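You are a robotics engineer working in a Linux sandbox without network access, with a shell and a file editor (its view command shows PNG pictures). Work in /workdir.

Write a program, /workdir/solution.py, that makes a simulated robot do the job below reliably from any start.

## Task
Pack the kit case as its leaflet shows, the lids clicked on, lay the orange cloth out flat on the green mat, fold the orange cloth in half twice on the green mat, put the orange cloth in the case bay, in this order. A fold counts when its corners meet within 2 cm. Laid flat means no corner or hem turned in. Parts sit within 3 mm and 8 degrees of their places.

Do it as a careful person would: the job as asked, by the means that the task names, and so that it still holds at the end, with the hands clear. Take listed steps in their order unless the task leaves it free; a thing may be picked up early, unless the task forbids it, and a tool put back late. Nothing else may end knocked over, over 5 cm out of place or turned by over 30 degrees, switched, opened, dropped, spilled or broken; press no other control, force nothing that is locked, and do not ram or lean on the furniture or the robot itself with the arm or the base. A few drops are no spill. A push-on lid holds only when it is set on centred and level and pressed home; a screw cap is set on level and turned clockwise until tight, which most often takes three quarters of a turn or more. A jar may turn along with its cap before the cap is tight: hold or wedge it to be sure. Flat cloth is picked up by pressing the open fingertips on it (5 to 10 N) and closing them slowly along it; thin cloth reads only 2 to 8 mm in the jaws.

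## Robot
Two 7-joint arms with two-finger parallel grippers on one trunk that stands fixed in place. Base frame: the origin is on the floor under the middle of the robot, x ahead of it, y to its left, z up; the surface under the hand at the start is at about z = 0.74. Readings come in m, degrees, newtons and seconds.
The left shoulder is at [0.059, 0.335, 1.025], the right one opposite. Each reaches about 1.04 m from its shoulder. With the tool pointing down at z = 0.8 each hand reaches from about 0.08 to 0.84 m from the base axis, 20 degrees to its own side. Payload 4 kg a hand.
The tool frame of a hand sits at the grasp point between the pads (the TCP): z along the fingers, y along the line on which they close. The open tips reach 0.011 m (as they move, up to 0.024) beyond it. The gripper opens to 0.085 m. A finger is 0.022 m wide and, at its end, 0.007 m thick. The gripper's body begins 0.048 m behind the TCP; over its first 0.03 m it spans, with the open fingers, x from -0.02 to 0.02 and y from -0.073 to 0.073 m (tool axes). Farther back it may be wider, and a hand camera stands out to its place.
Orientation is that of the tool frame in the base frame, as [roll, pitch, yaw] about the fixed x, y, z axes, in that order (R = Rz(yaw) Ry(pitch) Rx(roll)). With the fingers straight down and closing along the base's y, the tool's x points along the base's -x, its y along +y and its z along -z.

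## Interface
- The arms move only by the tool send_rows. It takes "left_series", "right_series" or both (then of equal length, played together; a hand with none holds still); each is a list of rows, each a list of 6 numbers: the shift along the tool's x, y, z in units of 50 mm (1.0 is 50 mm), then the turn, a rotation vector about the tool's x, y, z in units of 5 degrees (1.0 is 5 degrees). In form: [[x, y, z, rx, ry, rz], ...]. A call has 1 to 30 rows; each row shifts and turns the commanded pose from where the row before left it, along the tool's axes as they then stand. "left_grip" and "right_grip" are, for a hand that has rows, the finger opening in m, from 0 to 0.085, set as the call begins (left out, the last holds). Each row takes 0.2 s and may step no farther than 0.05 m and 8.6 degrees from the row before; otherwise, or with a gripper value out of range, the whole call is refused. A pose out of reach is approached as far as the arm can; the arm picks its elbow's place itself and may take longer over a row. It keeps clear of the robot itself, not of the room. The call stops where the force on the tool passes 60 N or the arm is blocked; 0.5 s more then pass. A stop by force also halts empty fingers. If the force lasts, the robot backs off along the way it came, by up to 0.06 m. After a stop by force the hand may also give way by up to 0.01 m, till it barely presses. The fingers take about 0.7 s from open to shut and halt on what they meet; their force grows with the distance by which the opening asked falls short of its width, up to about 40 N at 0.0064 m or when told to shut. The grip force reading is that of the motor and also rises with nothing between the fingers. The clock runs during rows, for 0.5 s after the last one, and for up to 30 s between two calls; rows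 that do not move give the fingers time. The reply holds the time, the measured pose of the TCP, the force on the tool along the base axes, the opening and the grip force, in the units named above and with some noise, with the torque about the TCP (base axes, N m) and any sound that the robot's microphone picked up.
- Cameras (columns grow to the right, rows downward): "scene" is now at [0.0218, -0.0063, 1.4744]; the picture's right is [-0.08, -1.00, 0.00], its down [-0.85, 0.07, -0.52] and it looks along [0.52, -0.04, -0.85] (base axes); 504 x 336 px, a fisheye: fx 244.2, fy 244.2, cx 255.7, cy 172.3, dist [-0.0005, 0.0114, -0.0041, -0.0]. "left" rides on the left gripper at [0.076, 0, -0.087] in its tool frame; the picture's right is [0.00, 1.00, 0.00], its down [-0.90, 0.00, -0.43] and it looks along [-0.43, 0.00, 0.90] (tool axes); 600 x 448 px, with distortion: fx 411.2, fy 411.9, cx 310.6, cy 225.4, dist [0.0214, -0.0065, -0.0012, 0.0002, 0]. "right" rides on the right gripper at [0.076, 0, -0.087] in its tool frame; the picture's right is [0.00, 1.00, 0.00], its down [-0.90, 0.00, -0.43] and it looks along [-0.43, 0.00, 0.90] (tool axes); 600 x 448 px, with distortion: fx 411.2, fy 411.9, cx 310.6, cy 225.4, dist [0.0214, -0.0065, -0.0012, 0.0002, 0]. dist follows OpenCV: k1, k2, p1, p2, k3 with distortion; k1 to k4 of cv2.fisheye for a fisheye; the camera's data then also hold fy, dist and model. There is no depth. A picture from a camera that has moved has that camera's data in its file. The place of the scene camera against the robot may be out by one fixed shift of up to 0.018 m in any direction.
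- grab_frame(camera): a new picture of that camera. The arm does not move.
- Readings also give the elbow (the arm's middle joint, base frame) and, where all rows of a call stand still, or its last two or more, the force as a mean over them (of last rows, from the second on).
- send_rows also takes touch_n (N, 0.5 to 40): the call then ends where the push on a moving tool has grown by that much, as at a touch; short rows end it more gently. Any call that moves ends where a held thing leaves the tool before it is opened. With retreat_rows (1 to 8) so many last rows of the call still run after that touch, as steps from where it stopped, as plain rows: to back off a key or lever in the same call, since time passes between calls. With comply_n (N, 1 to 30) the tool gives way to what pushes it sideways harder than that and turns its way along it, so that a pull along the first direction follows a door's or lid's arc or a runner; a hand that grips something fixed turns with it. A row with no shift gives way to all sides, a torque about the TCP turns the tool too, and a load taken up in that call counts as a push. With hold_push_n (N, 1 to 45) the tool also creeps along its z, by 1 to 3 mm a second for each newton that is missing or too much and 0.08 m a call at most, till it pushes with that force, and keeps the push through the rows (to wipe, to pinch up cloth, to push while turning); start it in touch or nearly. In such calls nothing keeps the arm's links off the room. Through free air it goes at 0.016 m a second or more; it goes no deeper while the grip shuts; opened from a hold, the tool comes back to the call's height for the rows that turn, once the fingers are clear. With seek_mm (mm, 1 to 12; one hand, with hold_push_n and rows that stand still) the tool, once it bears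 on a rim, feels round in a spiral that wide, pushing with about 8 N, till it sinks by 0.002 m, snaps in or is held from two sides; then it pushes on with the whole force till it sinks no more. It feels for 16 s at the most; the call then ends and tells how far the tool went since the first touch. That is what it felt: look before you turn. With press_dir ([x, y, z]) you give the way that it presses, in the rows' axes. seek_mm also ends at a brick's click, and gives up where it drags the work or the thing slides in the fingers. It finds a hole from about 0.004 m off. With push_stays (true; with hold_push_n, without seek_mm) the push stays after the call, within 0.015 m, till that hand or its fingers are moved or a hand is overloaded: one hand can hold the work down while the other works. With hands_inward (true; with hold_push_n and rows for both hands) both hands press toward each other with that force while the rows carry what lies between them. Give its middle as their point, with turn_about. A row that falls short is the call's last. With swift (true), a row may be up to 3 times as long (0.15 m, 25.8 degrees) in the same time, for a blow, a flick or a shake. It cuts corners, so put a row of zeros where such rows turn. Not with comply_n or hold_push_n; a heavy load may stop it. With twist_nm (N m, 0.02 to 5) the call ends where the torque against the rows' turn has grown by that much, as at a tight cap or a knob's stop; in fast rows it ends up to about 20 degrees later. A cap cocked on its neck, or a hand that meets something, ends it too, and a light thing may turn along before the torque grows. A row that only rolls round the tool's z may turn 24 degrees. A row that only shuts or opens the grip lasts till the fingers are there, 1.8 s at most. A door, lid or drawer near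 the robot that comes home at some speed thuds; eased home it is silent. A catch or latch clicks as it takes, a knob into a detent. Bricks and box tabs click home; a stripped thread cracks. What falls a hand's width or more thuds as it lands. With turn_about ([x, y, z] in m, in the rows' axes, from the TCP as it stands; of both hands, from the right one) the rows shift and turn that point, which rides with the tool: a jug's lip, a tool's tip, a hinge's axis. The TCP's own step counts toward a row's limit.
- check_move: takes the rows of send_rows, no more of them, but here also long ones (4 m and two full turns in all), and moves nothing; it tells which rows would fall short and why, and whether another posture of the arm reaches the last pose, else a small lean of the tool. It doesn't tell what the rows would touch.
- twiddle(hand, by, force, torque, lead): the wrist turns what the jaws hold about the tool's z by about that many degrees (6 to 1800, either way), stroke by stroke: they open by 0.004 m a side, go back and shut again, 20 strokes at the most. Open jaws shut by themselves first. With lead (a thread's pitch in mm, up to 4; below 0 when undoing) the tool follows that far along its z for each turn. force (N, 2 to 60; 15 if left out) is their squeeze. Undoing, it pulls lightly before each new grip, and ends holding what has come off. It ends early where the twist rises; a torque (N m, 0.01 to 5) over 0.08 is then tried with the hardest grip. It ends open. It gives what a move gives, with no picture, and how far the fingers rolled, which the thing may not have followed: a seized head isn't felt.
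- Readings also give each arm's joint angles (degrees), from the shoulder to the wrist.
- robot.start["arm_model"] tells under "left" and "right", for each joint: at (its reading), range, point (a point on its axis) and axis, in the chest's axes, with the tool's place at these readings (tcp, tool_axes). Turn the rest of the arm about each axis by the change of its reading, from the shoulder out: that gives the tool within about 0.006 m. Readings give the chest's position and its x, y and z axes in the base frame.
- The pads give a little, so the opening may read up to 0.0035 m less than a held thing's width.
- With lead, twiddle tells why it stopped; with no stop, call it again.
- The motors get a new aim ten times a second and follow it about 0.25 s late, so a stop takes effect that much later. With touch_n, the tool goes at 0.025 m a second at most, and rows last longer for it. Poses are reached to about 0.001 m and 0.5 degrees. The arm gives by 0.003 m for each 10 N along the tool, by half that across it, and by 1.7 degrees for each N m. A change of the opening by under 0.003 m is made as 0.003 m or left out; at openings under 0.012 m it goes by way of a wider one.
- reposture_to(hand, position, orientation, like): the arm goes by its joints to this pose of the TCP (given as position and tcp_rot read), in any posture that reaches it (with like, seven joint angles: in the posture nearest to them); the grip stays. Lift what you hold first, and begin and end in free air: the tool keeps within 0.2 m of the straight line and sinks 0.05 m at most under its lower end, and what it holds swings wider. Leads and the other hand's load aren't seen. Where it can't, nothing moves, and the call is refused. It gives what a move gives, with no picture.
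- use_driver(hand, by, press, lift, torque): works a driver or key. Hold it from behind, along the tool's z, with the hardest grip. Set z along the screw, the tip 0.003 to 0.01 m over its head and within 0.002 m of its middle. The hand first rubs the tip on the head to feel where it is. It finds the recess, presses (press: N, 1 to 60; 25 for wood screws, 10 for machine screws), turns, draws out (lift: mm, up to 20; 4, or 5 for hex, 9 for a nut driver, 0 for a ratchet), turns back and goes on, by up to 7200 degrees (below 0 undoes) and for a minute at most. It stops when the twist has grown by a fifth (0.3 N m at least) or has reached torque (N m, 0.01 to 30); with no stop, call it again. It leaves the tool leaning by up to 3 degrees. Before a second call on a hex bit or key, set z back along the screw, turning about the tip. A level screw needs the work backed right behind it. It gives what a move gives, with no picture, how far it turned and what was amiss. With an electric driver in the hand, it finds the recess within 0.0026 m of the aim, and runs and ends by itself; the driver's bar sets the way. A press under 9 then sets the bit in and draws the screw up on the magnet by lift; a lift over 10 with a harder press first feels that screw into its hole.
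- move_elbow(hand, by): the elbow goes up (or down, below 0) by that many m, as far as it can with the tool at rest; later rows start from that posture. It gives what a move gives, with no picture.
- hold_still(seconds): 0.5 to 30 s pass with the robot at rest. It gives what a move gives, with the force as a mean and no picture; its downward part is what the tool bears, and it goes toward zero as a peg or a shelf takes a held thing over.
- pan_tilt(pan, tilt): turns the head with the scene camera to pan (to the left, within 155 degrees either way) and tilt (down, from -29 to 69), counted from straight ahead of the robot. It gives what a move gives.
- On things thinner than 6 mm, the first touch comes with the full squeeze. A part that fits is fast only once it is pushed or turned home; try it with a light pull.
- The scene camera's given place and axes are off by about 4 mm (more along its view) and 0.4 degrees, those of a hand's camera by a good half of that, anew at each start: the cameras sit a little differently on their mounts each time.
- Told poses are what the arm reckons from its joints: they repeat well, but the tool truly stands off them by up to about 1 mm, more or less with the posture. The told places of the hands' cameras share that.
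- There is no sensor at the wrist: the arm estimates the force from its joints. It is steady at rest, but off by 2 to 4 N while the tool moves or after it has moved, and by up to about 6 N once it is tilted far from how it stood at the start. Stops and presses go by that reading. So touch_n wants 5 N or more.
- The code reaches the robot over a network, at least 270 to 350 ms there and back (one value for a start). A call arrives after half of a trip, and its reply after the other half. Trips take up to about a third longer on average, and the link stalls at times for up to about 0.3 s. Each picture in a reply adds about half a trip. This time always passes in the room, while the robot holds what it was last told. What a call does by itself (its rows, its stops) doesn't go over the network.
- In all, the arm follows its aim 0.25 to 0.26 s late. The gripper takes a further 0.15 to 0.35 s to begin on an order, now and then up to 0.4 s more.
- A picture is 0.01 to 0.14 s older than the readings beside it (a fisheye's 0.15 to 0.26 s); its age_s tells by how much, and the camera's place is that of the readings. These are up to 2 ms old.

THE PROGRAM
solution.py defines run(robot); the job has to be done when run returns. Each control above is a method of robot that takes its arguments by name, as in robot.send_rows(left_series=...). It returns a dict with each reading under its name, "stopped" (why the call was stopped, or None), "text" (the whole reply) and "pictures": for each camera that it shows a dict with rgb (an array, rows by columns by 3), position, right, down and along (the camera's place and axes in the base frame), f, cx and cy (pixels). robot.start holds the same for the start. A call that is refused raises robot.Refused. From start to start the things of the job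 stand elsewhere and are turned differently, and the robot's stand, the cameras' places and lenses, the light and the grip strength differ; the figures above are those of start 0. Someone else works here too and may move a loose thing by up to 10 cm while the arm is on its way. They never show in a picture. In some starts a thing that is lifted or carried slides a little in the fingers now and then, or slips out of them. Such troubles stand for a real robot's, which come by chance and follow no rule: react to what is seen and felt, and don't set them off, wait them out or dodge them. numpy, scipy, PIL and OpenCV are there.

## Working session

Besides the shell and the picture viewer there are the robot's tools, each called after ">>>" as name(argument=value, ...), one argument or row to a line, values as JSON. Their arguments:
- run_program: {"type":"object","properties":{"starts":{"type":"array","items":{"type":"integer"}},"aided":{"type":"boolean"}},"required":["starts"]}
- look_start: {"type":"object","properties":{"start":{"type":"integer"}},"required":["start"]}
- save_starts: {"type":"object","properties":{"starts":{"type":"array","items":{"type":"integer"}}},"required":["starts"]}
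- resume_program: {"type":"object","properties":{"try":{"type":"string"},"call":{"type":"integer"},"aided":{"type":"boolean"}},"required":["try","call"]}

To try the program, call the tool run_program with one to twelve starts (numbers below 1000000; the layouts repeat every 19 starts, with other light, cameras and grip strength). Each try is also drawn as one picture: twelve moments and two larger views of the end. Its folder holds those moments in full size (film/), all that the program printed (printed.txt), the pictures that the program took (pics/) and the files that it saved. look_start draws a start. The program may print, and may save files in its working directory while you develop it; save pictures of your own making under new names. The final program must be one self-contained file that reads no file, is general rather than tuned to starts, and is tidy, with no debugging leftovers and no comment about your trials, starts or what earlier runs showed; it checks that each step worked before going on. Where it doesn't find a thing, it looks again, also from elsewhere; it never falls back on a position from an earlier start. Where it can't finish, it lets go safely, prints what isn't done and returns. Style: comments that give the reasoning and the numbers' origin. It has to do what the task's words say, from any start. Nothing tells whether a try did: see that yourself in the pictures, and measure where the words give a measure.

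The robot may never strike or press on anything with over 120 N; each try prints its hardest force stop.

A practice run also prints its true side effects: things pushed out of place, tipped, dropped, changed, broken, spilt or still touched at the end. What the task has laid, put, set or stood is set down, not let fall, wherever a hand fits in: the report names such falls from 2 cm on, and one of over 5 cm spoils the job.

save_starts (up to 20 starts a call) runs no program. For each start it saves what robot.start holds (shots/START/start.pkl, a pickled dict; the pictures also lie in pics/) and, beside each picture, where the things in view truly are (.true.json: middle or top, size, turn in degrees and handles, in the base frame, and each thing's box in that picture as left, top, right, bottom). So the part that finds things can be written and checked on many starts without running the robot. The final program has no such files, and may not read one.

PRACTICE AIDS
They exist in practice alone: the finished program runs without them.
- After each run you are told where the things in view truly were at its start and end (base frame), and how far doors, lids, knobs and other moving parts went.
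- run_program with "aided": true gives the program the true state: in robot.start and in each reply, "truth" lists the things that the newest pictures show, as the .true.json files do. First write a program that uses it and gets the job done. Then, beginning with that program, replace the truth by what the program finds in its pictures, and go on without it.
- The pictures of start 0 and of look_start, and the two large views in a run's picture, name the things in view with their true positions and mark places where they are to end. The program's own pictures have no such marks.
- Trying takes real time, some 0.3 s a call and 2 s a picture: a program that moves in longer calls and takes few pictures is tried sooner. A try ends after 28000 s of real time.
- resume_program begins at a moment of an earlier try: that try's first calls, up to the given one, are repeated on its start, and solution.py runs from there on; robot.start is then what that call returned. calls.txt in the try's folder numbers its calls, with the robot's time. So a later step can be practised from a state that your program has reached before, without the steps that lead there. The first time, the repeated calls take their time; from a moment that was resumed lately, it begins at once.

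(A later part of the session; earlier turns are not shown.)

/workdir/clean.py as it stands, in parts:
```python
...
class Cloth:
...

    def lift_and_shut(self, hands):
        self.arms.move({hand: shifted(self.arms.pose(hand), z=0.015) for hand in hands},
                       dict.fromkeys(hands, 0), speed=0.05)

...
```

>>> run_program(
  starts=[200,201,202,203,204,205,206,207,208,209,210,211],
)

```text
start 200: the program ran to its end; ended at 1216 s after 571 calls; force stops 0; side effects: none; picture: runs/072_start200/film.png
truly, at the start (base frame, m): red parts pot middle [0.5, 0.344, 0.761], turned 167.0 degrees; yellow parts pot middle [0.581, 0.328, 0.761], turned -54.0 degrees; blue parts pot middle [0.531, 0.121, 0.761], turned 151.0 degrees; dark pusher middle [0.574, 0.45, 0.768], turned 124.0 degrees; red pot lid middle [0.501, 0.418, 0.748], turned 157.0 degrees; yellow pot lid middle [0.497, 0.251, 0.748], turned 17.0 degrees; blue pot lid middle [0.651, 0.46, 0.748], turned -105.0 degrees; orange cloth middle [0.694, -0.091, 0.763], its own corners [[0.611, -0.086, 0.741], [0.681, -0.179, 0.742], [0.699, -0.135, 0.758], [0.721, 0.024, 0.741]], 24% lying open; green mat top [0.685, -0.065, 0.74], turned -90.0 degrees; case bay top [0.771, 0.3, 0.746], turned -90.0 degrees
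truly, at the end (base frame, m): red parts pot middle [0.657, 0.383, 0.767], turned 135.0 degrees; yellow parts pot middle [0.657, 0.323, 0.767], turned -130.0 degrees; blue parts pot middle [0.658, 0.263, 0.767], turned 153.0 degrees; dark pusher middle [0.657, 0.207, 0.774], turned 125.0 degrees; red pot lid middle [0.657, 0.383, 0.79], turned 170.0 degrees; yellow pot lid middle [0.657, 0.323, 0.79], turned 17.0 degrees; blue pot lid middle [0.658, 0.263, 0.79], turned -84.0 degrees; orange cloth middle [0.63, -0.063, 0.75], its own corners [[0.522, -0.006, 0.741], [0.5, -0.142, 0.742], [0.702, -0.17, 0.75], [0.74, 0.022, 0.749]], 43% lying open; green mat top [0.685, -0.065, 0.74], turned -90.0 degrees; case bay top [0.772, 0.3, 0.746], turned -90.0 degrees; black lock pack middle [0.645, 0.57, 0.748], turned -86.0 degrees; kit case middle [0.746, 0.299, 0.755], turned -90.0 degrees
truly, parts that move: brown mailer right inner wall turns from 90 (shut) to 0 (open) degrees: 0 at the start, 0 to 0 on the way, 0 at the end; brown mailer right front ear turns from 90 (shut) to 0 (open) degrees: -0 at the start, -0 to -0 on the way, -0 at the end; brown mailer right outer wall turns from 90 (shut) to 0 (open) degrees: -0 at the start, -0 to -0 on the way, -0 at the end
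Looking again, because the cloth is not in the jaws.
Spreading the cloth out again, because the halves of the cloth do not meet.
Stopped because the real time for this try is up.  Not done: lay the cloth flat, fold it twice and put it in the bay; make sure that the parts still sit right.

start 201: the program ran to its end; ended at 846 s after 418 calls; force stops 0; side effects: none; picture: runs/072_start201/film.png
truly, at the start (base frame, m): red parts pot middle [0.528, 0.214, 0.761], turned 57.0 degrees; yellow parts pot middle [0.546, 0.348, 0.761], turned -93.0 degrees; blue parts pot middle [0.58, 0.284, 0.761], turned -90.0 degrees; dark pusher middle [0.566, 0.15, 0.768], turned 63.0 degrees; red pot lid middle [0.47, 0.31, 0.748], turned -169.0 degrees; yellow pot lid middle [0.526, 0.034, 0.748], turned 76.0 degrees; blue pot lid middle [0.473, 0.395, 0.748], turned -108.0 degrees; orange cloth middle [0.778, -0.089, 0.761], its own corners [[0.681, -0.073, 0.759], [0.744, -0.186, 0.742], [0.75, -0.146, 0.745], [0.816, 0.002, 0.741]], 22% lying open; green mat top [0.685, -0.115, 0.74], turned -90.0 degrees; case bay top [0.771, 0.25, 0.746], turned -90.0 degrees; black lock pack middle [0.645, 0.52, 0.748], turned -86.0 degrees; kit case middle [0.745, 0.25, 0.755], turned -90.0 degrees
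truly, at the end (base frame, m): red parts pot middle [0.658, 0.334, 0.767], turned -53.0 degrees; yellow parts pot middle [0.658, 0.275, 0.767], turned -160.0 degrees; blue parts pot middle [0.658, 0.214, 0.767], turned -159.0 degrees; dark pusher middle [0.657, 0.159, 0.774], turned 23.0 degrees; red pot lid middle [0.658, 0.334, 0.79], turned -170.0 degrees; yellow pot lid middle [0.658, 0.275, 0.79], turned 78.0 degrees; blue pot lid middle [0.658, 0.214, 0.79], turned -108.0 degrees; orange cloth middle [0.762, 0.258, 0.75], its own corners [[0.715, 0.351, 0.751], [0.704, 0.337, 0.747], [0.703, 0.343, 0.749], [0.702, 0.345, 0.751]], 27% lying open; green mat top [0.685, -0.115, 0.74], turned -90.0 degrees; case bay top [0.772, 0.25, 0.746], turned -90.0 degrees; black lock pack middle [0.645, 0.52, 0.748], turned -86.0 degrees
truly, parts that move: brown mailer right inner wall turns from 90 (shut) to 0 (open) degrees: 0 at the start, 0 to 0 on the way, 0 at the end; brown mailer right outer wall turns from 90 (shut) to 0 (open) degrees: -0 at the start, -0 to -0 on the way, -0 at the end; brown mailer right front ear turns from 90 (shut) to 0 (open) degrees: -0 at the start, -0 to -0 on the way, -0 at the end
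Looking again, because the red pot is not in the jaws.
The kit is packed and the folded cloth lies in the bay.

start 202: the program ran to its end; ended at 391 s after 175 calls; force stops 0; side effects: none; picture: runs/072_start202/film.png
truly, at the start (base frame, m): red parts pot middle [0.515, -0.069, 0.761], turned 163.0 degrees; yellow parts pot middle [0.485, 0.364, 0.761], turned -93.0 degrees; blue parts pot middle [0.405, 0.301, 0.761], turned -139.0 degrees; dark pusher middle [0.442, 0.18, 0.768], turned -107.0 degrees; red pot lid middle [0.398, 0.119, 0.748], turned 85.0 degrees; yellow pot lid middle [0.553, 0.049, 0.748], turned 6.0 degrees; blue pot lid middle [0.381, 0.383, 0.748], turned 134.0 degrees; orange cloth middle [0.686, -0.128, 0.762], its own corners [[0.603, -0.095, 0.747], [0.662, -0.218, 0.742], [0.692, -0.195, 0.741], [0.711, -0.036, 0.742]], 23% lying open; green mat top [0.585, -0.115, 0.74], turned -90.0 degrees; case bay top [0.671, 0.25, 0.746], turned -90.0 degrees; kit case middle [0.645, 0.25, 0.755], turned -90.0 degrees; black lock pack middle [0.545, 0.52, 0.748], turned -86.0 degrees; red lock pack middle [0.655, 0.52, 0.748], turned -93.0 degrees
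truly, at the end (base frame, m): red parts pot middle [0.533, -0.006, 0.762], turned 163.0 degrees; yellow parts pot middle [0.485, 0.364, 0.761], turned -93.0 degrees; blue parts pot middle [0.405, 0.301, 0.761], turned -139.0 degrees; dark pusher middle [0.442, 0.18, 0.768], turned -107.0 degrees; red pot lid middle [0.398, 0.119, 0.748], turned 85.0 degrees; yellow pot lid middle [0.553, 0.049, 0.748], turned 6.0 degrees; blue pot lid middle [0.381, 0.383, 0.748], turned 134.0 degrees; orange cloth middle [0.686, -0.128, 0.762], its own corners [[0.603, -0.095, 0.747], [0.662, -0.218, 0.742], [0.692, -0.195, 0.741], [0.711, -0.036, 0.742]], 23% lying open; green mat top [0.585, -0.115, 0.74], turned -90.0 degrees; case bay top [0.671, 0.25, 0.746], turned -90.0 degrees; black lock pack middle [0.545, 0.52, 0.748], turned -86.0 degrees; kit case middle [0.645, 0.25, 0.755], turned -90.0 degrees; red lock pack middle [0.655, 0.52, 0.748], turned -93.0 degrees; brown mailer right inner wall middle [0.605, 0.621, 0.741], turned to 0.0 degrees (shut 90.0, open 0.0); clear case lid middle [0.7, -0.472, 0.751], turned -90.0 degrees; brown mailer right front ear middle [0.518, 0.7, 0.741], turned to -0.0 degrees (shut 90.0, open 0.0)
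truly, parts that move: brown mailer right inner wall turns from 90 (shut) to 0 (open) degrees: 0 at the start, 0 to 0 on the way, 0 at the end; brown mailer right front ear turns from 90 (shut) to 0 (open) degrees: -0 at the start, -0 to -0 on the way, -0 at the end; brown mailer right outer wall turns from 90 (shut) to 0 (open) degrees: -0 at the start, -0 to -0 on the way, -0 at the end
Looking again, because the red pot has slipped out.
Looking again, because the red pot is not to be found.
Looking again, because the red pot is not to be found.
Looking again, because the red pot is not to be found.
Looking again, because the red pot is not to be found.
Stopped because the red pot could not be packed.  Not done: pack the kit; lay the cloth flat, fold it twice and put it in the bay; make sure that the parts still sit right.

start 203: the program ran to its end; ended at 857 s after 412 calls; force stops 0; side effects: none; picture: runs/072_start203/film.png
truly, at the start (base frame, m): red parts pot middle [0.445, 0.154, 0.761], turned 53.0 degrees; yellow parts pot middle [0.406, 0.244, 0.761], turned -89.0 degrees; blue parts pot middle [0.482, 0.238, 0.761], turned -89.0 degrees; dark pusher middle [0.48, 0.338, 0.768], turned -28.0 degrees; red pot lid middle [0.592, -0.058, 0.748], turned -176.0 degrees; yellow pot lid middle [0.353, 0.153, 0.748], turned 109.0 degrees; blue pot lid middle [0.387, 0.311, 0.748], turned -96.0 degrees; orange cloth middle [0.694, -0.17, 0.763], its own corners [[0.611, -0.155, 0.762], [0.691, -0.261, 0.741], [0.688, -0.256, 0.743], [0.726, -0.082, 0.741]], 22% lying open; green mat top [0.585, -0.165, 0.74], turned -90.0 degrees; case bay top [0.671, 0.2, 0.746], turned -90.0 degrees; kit case middle [0.645, 0.2, 0.755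], turned -90.0 degrees; black lock pack middle [0.545, 0.47, 0.748], turned -86.0 degrees; red lock pack middle [0.655, 0.47, 0.748], turned -93.0 degrees
truly, at the end (base frame, m): red parts pot middle [0.557, 0.284, 0.767], turned 43.0 degrees; yellow parts pot middle [0.557, 0.224, 0.767], turned -128.0 degrees; blue parts pot middle [0.557, 0.164, 0.767], turned -168.0 degrees; dark pusher middle [0.556, 0.107, 0.774], turned -48.0 degrees; red pot lid middle [0.557, 0.284, 0.79], turned -175.0 degrees; yellow pot lid middle [0.557, 0.224, 0.79], turned 110.0 degrees; blue pot lid middle [0.557, 0.164, 0.79], turned -96.0 degrees; orange cloth middle [0.668, 0.201, 0.749], its own corners [[0.61, 0.285, 0.752], [0.614, 0.284, 0.747], [0.602, 0.283, 0.749], [0.602, 0.283, 0.751]], 27% lying open; green mat top [0.585, -0.165, 0.74], turned -90.0 degrees; case bay top [0.671, 0.2, 0.746], turned -90.0 degrees; black lock pack middle [0.545, 0.47, 0.748], turned -86.0 degrees; red lock pack middle [0.655, 0.47, 0.748], turned -93.0 degrees; brown mailer right inner wall middle [0.605, 0.571, 0.741], turned to 0.0 degrees (shut 90.0, open 0.0); brown mailer right front ear middle [0.518, 0.65, 0.741], turned to -0.0 degrees (shut 90.0, open 0.0); kit case middle [0.645, 0.2, 0.755], turned -90.0 degrees; brown mailer right outer wall middle [0.605, 0.64, 0.741], turned to -0.0 degrees (shut 90.0, open 0.0)
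truly, parts that move: brown mailer right inner wall turns from 90 (shut) to 0 (open) degrees: 0 at the start, 0 to 0 on the way, 0 at the end; brown mailer right front ear turns from 90 (shut) to 0 (open) degrees: -0 at the start, -0 to -0 on the way, -0 at the end; brown mailer right outer wall turns from 90 (shut) to 0 (open) degrees: -0 at the start, -0 to -0 on the way, -0 at the end
Looking again, because the fingers met something on their way to the red pot.
The kit is packed and the folded cloth lies in the bay.

start 204: the program ran to its end; ended at 818 s after 390 calls; force stops 0; side effects: none; picture: runs/072_start204/film.png
truly, at the start (base frame, m): red parts pot middle [0.546, 0.016, 0.761], turned 26.0 degrees; yellow parts pot middle [0.515, 0.383, 0.761], turned 28.0 degrees; blue parts pot middle [0.488, 0.189, 0.761], turned -4.0 degrees; dark pusher middle [0.514, 0.112, 0.768], turned -163.0 degrees; red pot lid middle [0.513, 0.291, 0.748], turned -97.0 degrees; yellow pot lid middle [0.443, 0.102, 0.748], turned 98.0 degrees; blue pot lid middle [0.443, 0.263, 0.748], turned 155.0 degrees; orange cloth middle [0.706, -0.116, 0.756], its own corners [[0.621, -0.074, 0.741], [0.638, -0.213, 0.741], [0.804, -0.212, 0.741], [0.744, -0.051, 0.741]], 38% lying open; green mat top [0.635, -0.115, 0.74], turned -90.0 degrees; case bay top [0.721, 0.25, 0.746], turned -90.0 degrees; kit case middle [0.695, 0.25, 0.755], turned -90.0 degrees; black lock pack middle [0.595, 0.52, 0.748], turned -86.0 degrees
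truly, at the end (base frame, m): red parts pot middle [0.607, 0.334, 0.767], turned 25.0 degrees; yellow parts pot middle [0.607, 0.274, 0.767], turned 9.0 degrees; blue parts pot middle [0.607, 0.214, 0.767], turned -4.0 degrees; dark pusher middle [0.607, 0.158, 0.774], turned -152.0 degrees; red pot lid middle [0.607, 0.333, 0.79], turned -167.0 degrees; yellow pot lid middle [0.607, 0.274, 0.79], turned 47.0 degrees; blue pot lid middle [0.607, 0.214, 0.79], turned 153.0 degrees; orange cloth middle [0.72, 0.25, 0.751], its own corners [[0.658, 0.334, 0.759], [0.661, 0.33, 0.747], [0.653, 0.33, 0.748], [0.655, 0.329, 0.759]], 26% lying open; green mat top [0.635, -0.115, 0.74], turned -90.0 degrees; case bay top [0.721, 0.25, 0.746], turned -90.0 degrees; black lock pack middle [0.595, 0.52, 0.748], turned -86.0 degrees; kit case middle [0.695, 0.25, 0.755], turned -90.0 degrees; red lock pack middle [0.705, 0.52, 0.748], turned -93.0 degrees; brown mailer right inner wall middle [0.655, 0.621, 0.741], turned to 0.0 degrees (shut 90.0, open 0.0); brown mailer right front ear middle [0.568, 0.7, 0.741], turned to -0.0 degrees (shut 90.0, open 0.0)
truly, parts that move: brown mailer right inner wall turns from 90 (shut) to 0 (open) degrees: 0 at the start, 0 to 0 on the way, 0 at the end; brown mailer right front ear turns from 90 (shut) to 0 (open) degrees: -0 at the start, -0 to -0 on the way, -0 at the end; brown mailer right outer wall turns from 90 (shut) to 0 (open) degrees: -0 at the start, -0 to -0 on the way, -0 at the end
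The kit is packed and the folded cloth lies in the bay.

start 205: the program ran to its end; ended at 822 s after 394 calls; force stops 0; side effects: none; picture: runs/072_start205/film.png
truly, at the start (base frame, m): red parts pot middle [0.354, 0.171, 0.761], turned 17.0 degrees; yellow parts pot middle [0.351, 0.343, 0.761], turned -20.0 degrees; blue parts pot middle [0.521, 0.415, 0.761], turned -155.0 degrees; dark pusher middle [0.412, 0.146, 0.768], turned 171.0 degrees; red pot lid middle [0.445, -0.069, 0.748], turned -80.0 degrees; yellow pot lid middle [0.352, 0.253, 0.748], turned 125.0 degrees; blue pot lid middle [0.428, 0.223, 0.748], turned 177.0 degrees; orange cloth middle [0.626, -0.055, 0.76], its own corners [[0.524, -0.042, 0.741], [0.608, -0.167, 0.741], [0.754, -0.094, 0.741], [0.637, 0.029, 0.741]], 30% lying open; green mat top [0.535, -0.115, 0.74], turned -90.0 degrees; case bay top [0.621, 0.25, 0.746], turned -90.0 degrees; kit case middle [0.595, 0.25, 0.755], turned -90.0 degrees; black lock pack middle [0.495, 0.52, 0.748], turned -86.0 degrees; red lock pack middle [0.605, 0.52, 0.748], turned -93.0 degrees; blue lock pack middle [0.715, 0.52, 0.748], turned -88.0 degrees; brown mailer right inner wall middle [0.555, 0.621, 0.741], turned to 0.0 degrees (shut 90.0, open 0.0); brown mailer right wall top middle [0.555, 0.655, 0.741], turned to 0.0 degrees (shut 90.0, open 0.0)
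truly, at the end (base frame, m): red parts pot middle [0.507, 0.334, 0.767], turned 8.0 degrees; yellow parts pot middle [0.507, 0.273, 0.767], turned -17.0 degrees; blue parts pot middle [0.506, 0.213, 0.767], turned -159.0 degrees; dark pusher middle [0.507, 0.157, 0.774], turned 141.0 degrees; red pot lid middle [0.507, 0.334, 0.79], turned -80.0 degrees; yellow pot lid middle [0.507, 0.273, 0.79], turned 106.0 degrees; blue pot lid middle [0.506, 0.213, 0.79], turned 64.0 degrees; orange cloth middle [0.613, 0.258, 0.75], its own corners [[0.559, 0.349, 0.755], [0.557, 0.325, 0.747], [0.56, 0.349, 0.75], [0.561, 0.35, 0.754]], 26% lying open; green mat top [0.535, -0.115, 0.74], turned -90.0 degrees; case bay top [0.621, 0.249, 0.746], turned -90.0 degrees; black lock pack middle [0.495, 0.52, 0.748], turned -86.0 degrees; red lock pack middle [0.605, 0.52, 0.748], turned -93.0 degrees; kit case middle [0.595, 0.249, 0.755], turned -90.0 degrees; clear case lid middle [0.65, -0.472, 0.751], turned -90.0 degrees; brown mailer right inner wall middle [0.555, 0.621, 0.741], turned to 0.0 degrees (shut 90.0, open 0.0); brown mailer right front ear middle [0.468, 0.7, 0.741], turned to -0.0 degrees (shut 90.0, open 0.0)
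truly, parts that move: brown mailer right inner wall turns from 90 (shut) to 0 (open) degrees: 0 at the start, 0 to 0 on the way, 0 at the end; brown mailer right wall top turns from 90 (shut) to 0 (open) degrees: 0 at the start, 0 to 0 on the way, 0 at the end; brown mailer right front ear turns from 90 (shut) to 0 (open) degrees: -0 at the start, -0 to -0 on the way, -0 at the end; brown mailer right outer wall turns from 90 (shut) to 0 (open) degrees: -0 at the start, -0 to -0 on the way, -0 at the end
Looking again, because the cloth is not in the jaws.
Looking again, because the cloth is not in the jaws.
The kit is packed and the folded cloth lies in the bay.

start 206: the program ran to its end; ended at 804 s after 393 calls; force stops 0; side effects: none; picture: runs/072_start206/film.png
truly, at the start (base frame, m): red parts pot middle [0.418, 0.069, 0.761], turned -151.0 degrees; yellow parts pot middle [0.426, 0.285, 0.761], turned -107.0 degrees; blue parts pot middle [0.341, 0.042, 0.761], turned -133.0 degrees; dark pusher middle [0.381, -0.141, 0.768], turned -29.0 degrees; red pot lid middle [0.409, 0.162, 0.748], turned -96.0 degrees; yellow pot lid middle [0.331, 0.185, 0.748], turned -166.0 degrees; blue pot lid middle [0.347, 0.278, 0.748], turned -87.0 degrees; orange cloth middle [0.598, -0.152, 0.764], its own corners [[0.536, -0.119, 0.742], [0.585, -0.244, 0.741], [0.595, -0.187, 0.751], [0.615, -0.056, 0.741]], 22% lying open; green mat top [0.535, -0.215, 0.74], turned -90.0 degrees; case bay top [0.621, 0.15, 0.746], turned -90.0 degrees; kit case middle [0.595, 0.15, 0.755], turned -90.0 degrees; black lock pack middle [0.495, 0.42, 0.748], turned -86.0 degrees; red lock pack middle [0.605, 0.42, 0.748], turned -93.0 degrees
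truly, at the end (base frame, m): red parts pot middle [0.506, 0.233, 0.767], turned 150.0 degrees; yellow parts pot middle [0.507, 0.173, 0.767], turned -162.0 degrees; blue parts pot middle [0.507, 0.113, 0.767], turned -127.0 degrees; dark pusher middle [0.507, 0.057, 0.774], turned -29.0 degrees; red pot lid middle [0.506, 0.233, 0.79], turned -146.0 degrees; yellow pot lid middle [0.507, 0.173, 0.792], turned -175.0 degrees; blue pot lid middle [0.507, 0.113, 0.79], turned -87.0 degrees; orange cloth middle [0.615, 0.153, 0.75], its own corners [[0.561, 0.237, 0.766], [0.555, 0.224, 0.747], [0.553, 0.237, 0.759], [0.555, 0.231, 0.768]], 25% lying open; green mat top [0.535, -0.215, 0.74], turned -90.0 degrees; case bay top [0.621, 0.15, 0.746], turned -90.0 degrees; black lock pack middle [0.495, 0.42, 0.748], turned -86.0 degrees; red lock pack middle [0.605, 0.42, 0.748], turned -93.0 degrees; brown mailer right inner wall middle [0.555, 0.521, 0.741], turned to 0.0 degrees (shut 90.0, open 0.0); brown mailer right front ear middle [0.468, 0.6, 0.741], turned to -0.0 degrees (shut 90.0, open 0.0); brown mailer right outer wall middle [0.555, 0.59, 0.741], turned to -0.0 degrees (shut 90.0, open 0.0); clear case lid middle [0.65, -0.572, 0.751], turned -90.0 degrees
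truly, parts that move: brown mailer right inner wall turns from 90 (shut) to 0 (open) degrees: 0 at the start, 0 to 0 on the way, 0 at the end; brown mailer right front ear turns from 90 (shut) to 0 (open) degrees: -0 at the start, -0 to -0 on the way, -0 at the end; brown mailer right wall top turns from 90 (shut) to 0 (open) degrees: 0 at the start, 0 to 0 on the way, 0 at the end; brown mailer right outer wall turns from 90 (shut) to 0 (open) degrees: -0 at the start, -0 to -0 on the way, -0 at the end
Looking again, because the yellow lid is not in the jaws.
The kit is packed and the folded cloth lies in the bay.

start 207: the program ran to its end; ended at 888 s after 421 calls; force stops 0; side effects: none; picture: runs/072_start207/film.png
truly, at the start (base frame, m): red parts pot middle [0.361, -0.079, 0.761], turned -35.0 degrees; yellow parts pot middle [0.414, 0.17, 0.761], turned 81.0 degrees; blue parts pot middle [0.432, 0.284, 0.761], turned -16.0 degrees; dark pusher middle [0.419, 0.028, 0.768], turned -8.0 degrees; red pot lid middle [0.336, 0.14, 0.748], turned 53.0 degrees; yellow pot lid middle [0.319, 0.058, 0.748], turned -19.0 degrees; blue pot lid middle [0.333, 0.258, 0.748], turned -93.0 degrees; orange cloth middle [0.66, -0.253, 0.76], its own corners [[0.583, -0.219, 0.742], [0.59, -0.345, 0.742], [0.771, -0.31, 0.741], [0.68, -0.171, 0.742]], 27% lying open; green mat top [0.535, -0.215, 0.74], turned -90.0 degrees; case bay top [0.621, 0.15, 0.746], turned -90.0 degrees; kit case middle [0.595, 0.15, 0.755], turned -90.0 degrees; black lock pack middle [0.495, 0.42, 0.748], turned -86.0 degrees; red lock pack middle [0.605, 0.42, 0.748], turned -93.0 degrees; blue lock pack middle [0.715, 0.42, 0.748], turned -88.0 degrees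; brown mailer right inner wall middle [0.555, 0.521, 0.741], turned to 0.0 degrees (shut 90.0, open 0.0)
truly, at the end (base frame, m): red parts pot middle [0.508, 0.234, 0.767], turned -34.0 degrees; yellow parts pot middle [0.508, 0.175, 0.767], turned 20.0 degrees; blue parts pot middle [0.507, 0.115, 0.767], turned -50.0 degrees; dark pusher middle [0.507, 0.058, 0.774], turned -59.0 degrees; red pot lid middle [0.508, 0.234, 0.79], turned 53.0 degrees; yellow pot lid middle [0.508, 0.175, 0.79], turned -20.0 degrees; blue pot lid middle [0.507, 0.115, 0.79], turned -95.0 degrees; orange cloth middle [0.612, 0.157, 0.75], its own corners [[0.56, 0.247, 0.752], [0.558, 0.239, 0.747], [0.556, 0.245, 0.749], [0.555, 0.246, 0.75]], 27% lying open; green mat top [0.535, -0.215, 0.74], turned -90.0 degrees; case bay top [0.622, 0.15, 0.746], turned -90.0 degrees; black lock pack middle [0.495, 0.42, 0.748], turned -86.0 degrees; red lock pack middle [0.605, 0.42, 0.748], turned -93.0 degrees; brown mailer right inner wall middle [0.555, 0.521, 0.741], turned to 0.0 degrees (shut 90.0, open 0.0); brown mailer right front ear middle [0.468, 0.6, 0.741], turned to -0.0 degrees (shut 90.0, open 0.0); brown mailer right outer wall middle [0.555, 0.59, 0.741], turned to -0.0 degrees (shut 90.0, open 0.0); clear case lid middle [0.65, -0.572, 0.751], turned -90.0 degrees
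truly, parts that move: brown mailer right inner wall turns from 90 (shut) to 0 (open) degrees: 0 at the start, 0 to 0 on the way, 0 at the end; brown mailer right front ear turns from 90 (shut) to 0 (open) degrees: -0 at the start, -0 to -0 on the way, -0 at the end; brown mailer right wall top turns from 90 (shut) to 0 (open) degrees: 0 at the start, 0 to 0 on the way, 0 at the end; brown mailer right outer wall turns from 90 (shut) to 0 (open) degrees: -0 at the start, -0 to -0 on the way, -0 at the end
The kit is packed and the folded cloth lies in the bay.

start 208: the program ran to its end; ended at 910 s after 446 calls; force stops 0; side effects: none; picture: runs/072_start208/film.png
truly, at the start (base frame, m): red parts pot middle [0.516, -0.035, 0.761], turned -163.0 degrees; yellow parts pot middle [0.513, 0.302, 0.761], turned -14.0 degrees; blue parts pot middle [0.521, 0.224, 0.761], turned -80.0 degrees; dark pusher middle [0.457, 0.148, 0.768], turned 76.0 degrees; red pot lid middle [0.445, 0.215, 0.748], turned -92.0 degrees; yellow pot lid middle [0.516, 0.122, 0.748], turned 106.0 degrees; blue pot lid middle [0.44, 0.337, 0.748], turned -37.0 degrees; orange cloth middle [0.769, -0.159, 0.757], its own corners [[0.691, -0.123, 0.741], [0.713, -0.256, 0.741], [0.905, -0.222, 0.741], [0.819, -0.074, 0.741]], 35% lying open; green mat top [0.635, -0.165, 0.74], turned -90.0 degrees; case bay top [0.721, 0.2, 0.746], turned -90.0 degrees; kit case middle [0.695, 0.2, 0.755], turned -90.0 degrees; black lock pack middle [0.595, 0.47, 0.748], turned -86.0 degrees; red lock pack middle [0.705, 0.47, 0.748], turned -93.0 degrees
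truly, at the end (base frame, m): red parts pot middle [0.607, 0.283, 0.767], turned -156.0 degrees; yellow parts pot middle [0.606, 0.223, 0.767], turned -64.0 degrees; blue parts pot middle [0.606, 0.163, 0.767], turned -141.0 degrees; dark pusher middle [0.606, 0.107, 0.774], turned 76.0 degrees; red pot lid middle [0.607, 0.283, 0.79], turned -92.0 degrees; yellow pot lid middle [0.606, 0.223, 0.79], turned 45.0 degrees; blue pot lid middle [0.606, 0.163, 0.79], turned -37.0 degrees; orange cloth middle [0.721, 0.199, 0.75], its own corners [[0.648, 0.278, 0.749], [0.65, 0.269, 0.755], [0.66, 0.283, 0.752], [0.673, 0.284, 0.747]], 26% lying open; green mat top [0.635, -0.165, 0.74], turned -90.0 degrees; case bay top [0.721, 0.199, 0.746], turned -90.0 degrees; black lock pack middle [0.595, 0.47, 0.748], turned -86.0 degrees; brown mailer right front ear middle [0.568, 0.65, 0.741], turned to -0.0 degrees (shut 90.0, open 0.0); red lock pack middle [0.705, 0.47, 0.748], turned -93.0 degrees; brown mailer right inner wall middle [0.655, 0.571, 0.741], turned to 0.0 degrees (shut 90.0, open 0.0); kit case middle [0.695, 0.199, 0.755], turned -90.0 degrees; brown mailer right outer wall middle [0.655, 0.64, 0.741], turned to -0.0 degrees (shut 90.0, open 0.0)
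truly, parts that move: brown mailer right front ear turns from 90 (shut) to 0 (open) degrees: -0 at the start, -0 to -0 on the way, -0 at the end; brown mailer right inner wall turns from 90 (shut) to 0 (open) degrees: 0 at the start, 0 to 0 on the way, 0 at the end; brown mailer right outer wall turns from 90 (shut) to 0 (open) degrees: -0 at the start, -0 to -0 on the way, -0 at the end
Looking again, because the red pot is not in the jaws.
The kit is packed and the folded cloth lies in the bay.

start 209: the program ran to its end; ended at 762 s after 375 calls; force stops 0; side effects: none; picture: runs/072_start209/film.png
truly, at the start (base frame, m): red parts pot middle [0.435, 0.073, 0.761], turned -96.0 degrees; yellow parts pot middle [0.439, 0.249, 0.761], turned -89.0 degrees; blue parts pot middle [0.419, 0.152, 0.761], turned -117.0 degrees; dark pusher middle [0.341, 0.055, 0.768], turned -179.0 degrees; red pot lid middle [0.346, 0.214, 0.748], turned 1.0 degrees; yellow pot lid middle [0.42, -0.093, 0.748], turned -145.0 degrees; blue pot lid middle [0.358, 0.3, 0.748], turned 106.0 degrees; orange cloth middle [0.657, -0.2, 0.758], its own corners [[0.542, -0.182, 0.741], [0.614, -0.3, 0.741], [0.774, -0.268, 0.741], [0.694, -0.141, 0.741]], 33% lying open; green mat top [0.535, -0.215, 0.74], turned -90.0 degrees; case bay top [0.621, 0.15, 0.746], turned -90.0 degrees; kit case middle [0.595, 0.15, 0.755], turned -90.0 degrees; black lock pack middle [0.495, 0.42, 0.748], turned -86.0 degrees; red lock pack middle [0.605, 0.42, 0.748], turned -93.0 degrees; blue lock pack middle [0.715, 0.42, 0.748], turned -88.0 degrees; brown mailer right inner wall middle [0.555, 0.521, 0.741], turned to 0.0 degrees (shut 90.0, open 0.0)
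truly, at the end (base frame, m): red parts pot middle [0.507, 0.234, 0.767], turned -166.0 degrees; yellow parts pot middle [0.506, 0.175, 0.767], turned -178.0 degrees; blue parts pot middle [0.507, 0.115, 0.767], turned -177.0 degrees; dark pusher middle [0.506, 0.059, 0.774], turned -180.0 degrees; red pot lid middle [0.507, 0.234, 0.79], turned -46.0 degrees; yellow pot lid middle [0.506, 0.175, 0.79], turned -145.0 degrees; blue pot lid middle [0.507, 0.115, 0.79], turned 107.0 degrees; orange cloth middle [0.616, 0.159, 0.75], its own corners [[0.562, 0.243, 0.752], [0.563, 0.248, 0.747], [0.563, 0.251, 0.749], [0.561, 0.246, 0.75]], 26% lying open; green mat top [0.535, -0.215, 0.74], turned -90.0 degrees; case bay top [0.621, 0.15, 0.746], turned -90.0 degrees; black lock pack middle [0.495, 0.42, 0.748], turned -86.0 degrees; red lock pack middle [0.605, 0.42, 0.748], turned -93.0 degrees; brown mailer right inner wall middle [0.555, 0.521, 0.741], turned to 0.0 degrees (shut 90.0, open 0.0); brown mailer right front ear middle [0.468, 0.6, 0.741], turned to -0.0 degrees (shut 90.0, open 0.0); brown mailer right outer wall middle [0.555, 0.59, 0.741], turned to -0.0 degrees (shut 90.0, open 0.0); clear case lid middle [0.65, -0.572, 0.751], turned -90.0 degrees
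truly, parts that move: brown mailer right inner wall turns from 90 (shut) to 0 (open) degrees: 0 at the start, 0 to 0 on the way, 0 at the end; brown mailer right front ear turns from 90 (shut) to 0 (open) degrees: -0 at the start, -0 to -0 on the way, -0 at the end; brown mailer right outer wall turns from 90 (shut) to 0 (open) degrees: -0 at the start, -0 to -0 on the way, -0 at the end
Looking again, because the red lid has slipped out.
The kit is packed and the folded cloth lies in the bay.

start 210: the program ran to its end; ended at 1280 s after 610 calls; force stops 0; side effects: none; picture: runs/072_start210/film.png
truly, at the start (base frame, m): red parts pot middle [0.459, 0.236, 0.761], turned -97.0 degrees; yellow parts pot middle [0.521, 0.317, 0.761], turned -104.0 degrees; blue parts pot middle [0.539, -0.135, 0.761], turned 137.0 degrees; dark pusher middle [0.54, 0.172, 0.768], turned 139.0 degrees; red pot lid middle [0.592, 0.362, 0.748], turned -6.0 degrees; yellow pot lid middle [0.474, 0.123, 0.748], turned -111.0 degrees; blue pot lid middle [0.44, 0.338, 0.748], turned -35.0 degrees; orange cloth middle [0.678, -0.09, 0.762], its own corners [[0.574, -0.075, 0.741], [0.667, -0.187, 0.741], [0.689, -0.153, 0.741], [0.717, 0.017, 0.741]], 26% lying open; green mat top [0.635, -0.165, 0.74], turned -90.0 degrees; case bay top [0.721, 0.2, 0.746], turned -90.0 degrees; kit case middle [0.695, 0.2, 0.755], turned -90.0 degrees; black lock pack middle [0.595, 0.47, 0.748], turned -86.0 degrees; red lock pack middle [0.705, 0.47, 0.748], turned -93.0 degrees; brown mailer right inner wall middle [0.655, 0.571, 0.741], turned to 0.0 degrees (shut 90.0, open 0.0)
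truly, at the end (base frame, m): red parts pot middle [0.607, 0.284, 0.767], turned -91.0 degrees; yellow parts pot middle [0.606, 0.224, 0.767], turned -176.0 degrees; blue parts pot middle [0.607, 0.164, 0.767], turned 55.0 degrees; dark pusher middle [0.607, 0.108, 0.774], turned 60.0 degrees; red pot lid middle [0.607, 0.284, 0.79], turned -8.0 degrees; yellow pot lid middle [0.606, 0.224, 0.79], turned -112.0 degrees; blue pot lid middle [0.607, 0.164, 0.79], turned -34.0 degrees; orange cloth middle [0.605, -0.165, 0.742], its own corners [[0.775, -0.031, 0.741], [0.78, -0.281, 0.742], [0.435, -0.301, 0.743], [0.429, -0.051, 0.741]], 97% lying open; green mat top [0.635, -0.165, 0.74], turned -90.0 degrees; case bay top [0.722, 0.2, 0.746], turned -90.0 degrees; black lock pack middle [0.595, 0.47, 0.748], turned -86.0 degrees; brown mailer right front ear middle [0.568, 0.65, 0.741], turned to -0.0 degrees (shut 90.0, open 0.0); red lock pack middle [0.705, 0.47, 0.748], turned -93.0 degrees; brown mailer right inner wall middle [0.655, 0.571, 0.741], turned to 0.0 degrees (shut 90.0, open 0.0); kit case middle [0.696, 0.2, 0.755], turned -90.0 degrees; brown mailer right outer wall middle [0.655, 0.64, 0.741], turned to -0.0 degrees (shut 90.0, open 0.0)
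truly, parts that move: brown mailer right inner wall turns from 90 (shut) to 0 (open) degrees: 0 at the start, 0 to 0 on the way, 0 at the end; brown mailer right front ear turns from 90 (shut) to 0 (open) degrees: -0 at the start, -0 to -0 on the way, -0 at the end; brown mailer right outer wall turns from 90 (shut) to 0 (open) degrees: -0 at the start, -0 to -0 on the way, -0 at the end
Looking again, because the left hand did not get its corner.
Spreading the cloth out again, because the halves of the cloth do not meet.
Stopped because the real time for this try is up.  Not done: lay the cloth flat, fold it twice and put it in the bay; make sure that the parts still sit right.

start 211: the program ran to its end; ended at 832 s after 394 calls; force stops 0; side effects: none; picture: runs/072_start211/film.png
truly, at the start (base frame, m): red parts pot middle [0.444, 0.209, 0.761], turned -134.0 degrees; yellow parts pot middle [0.456, 0.368, 0.761], turned -91.0 degrees; blue parts pot middle [0.384, 0.01, 0.761], turned 107.0 degrees; dark pusher middle [0.403, 0.077, 0.768], turned 118.0 degrees; red pot lid middle [0.472, 0.296, 0.748], turned -23.0 degrees; yellow pot lid middle [0.366, 0.248, 0.748], turned 4.0 degrees; blue pot lid middle [0.388, 0.324, 0.748], turned -151.0 degrees; orange cloth middle [0.619, -0.134, 0.761], its own corners [[0.522, -0.13, 0.741], [0.595, -0.234, 0.742], [0.745, -0.178, 0.741], [0.64, -0.03, 0.741]], 31% lying open; green mat top [0.585, -0.115, 0.74], turned -90.0 degrees; case bay top [0.671, 0.25, 0.746], turned -90.0 degrees; kit case middle [0.645, 0.25, 0.755], turned -90.0 degrees; black lock pack middle [0.545, 0.52, 0.748], turned -86.0 degrees; red lock pack middle [0.655, 0.52, 0.748], turned -93.0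 degrees; brown mailer right inner wall middle [0.605, 0.621, 0.741], turned to 0.0 degrees (shut 90.0, open 0.0); blue lock pack middle [0.765, 0.52, 0.748], turned -88.0 degrees; brown mailer right wall top middle [0.605, 0.655, 0.741], turned to 0.0 degrees (shut 90.0, open 0.0)
truly, at the end (base frame, m): red parts pot middle [0.557, 0.333, 0.767], turned -144.0 degrees; yellow parts pot middle [0.557, 0.274, 0.767], turned 119.0 degrees; blue parts pot middle [0.557, 0.214, 0.767], turned 97.0 degrees; dark pusher middle [0.556, 0.158, 0.774], turned 118.0 degrees; red pot lid middle [0.557, 0.333, 0.79], turned -82.0 degrees; yellow pot lid middle [0.557, 0.274, 0.79], turned 4.0 degrees; blue pot lid middle [0.557, 0.214, 0.79], turned -152.0 degrees; orange cloth middle [0.66, 0.256, 0.75], its own corners [[0.61, 0.347, 0.751], [0.607, 0.336, 0.747], [0.605, 0.344, 0.748], [0.604, 0.345, 0.749]], 26% lying open; green mat top [0.585, -0.115, 0.74], turned -90.0 degrees; case bay top [0.671, 0.25, 0.746], turned -90.0 degrees; black lock pack middle [0.545, 0.52, 0.748], turned -86.0 degrees; kit case middle [0.645, 0.25, 0.755], turned -90.0 degrees; red lock pack middle [0.655, 0.52, 0.748], turned -93.0 degrees; brown mailer right inner wall middle [0.605, 0.621, 0.741], turned to 0.0 degrees (shut 90.0, open 0.0); clear case lid middle [0.7, -0.472, 0.751], turned -90.0 degrees; brown mailer right front ear middle [0.518, 0.7, 0.741], turned to -0.0 degrees (shut 90.0, open 0.0)
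truly, parts that move: brown mailer right inner wall turns from 90 (shut) to 0 (open) degrees: 0 at the start, 0 to 0 on the way, 0 at the end; brown mailer right wall top turns from 90 (shut) to 0 (open) degrees: 0 at the start, 0 to 0 on the way, 0 at the end; brown mailer right front ear turns from 90 (shut) to 0 (open) degrees: -0 at the start, -0 to -0 on the way, -0 at the end; brown mailer right outer wall turns from 90 (shut) to 0 (open) degrees: -0 at the start, -0 to -0 on the way, -0 at the end
The kit is packed and the folded cloth lies in the bay.
```

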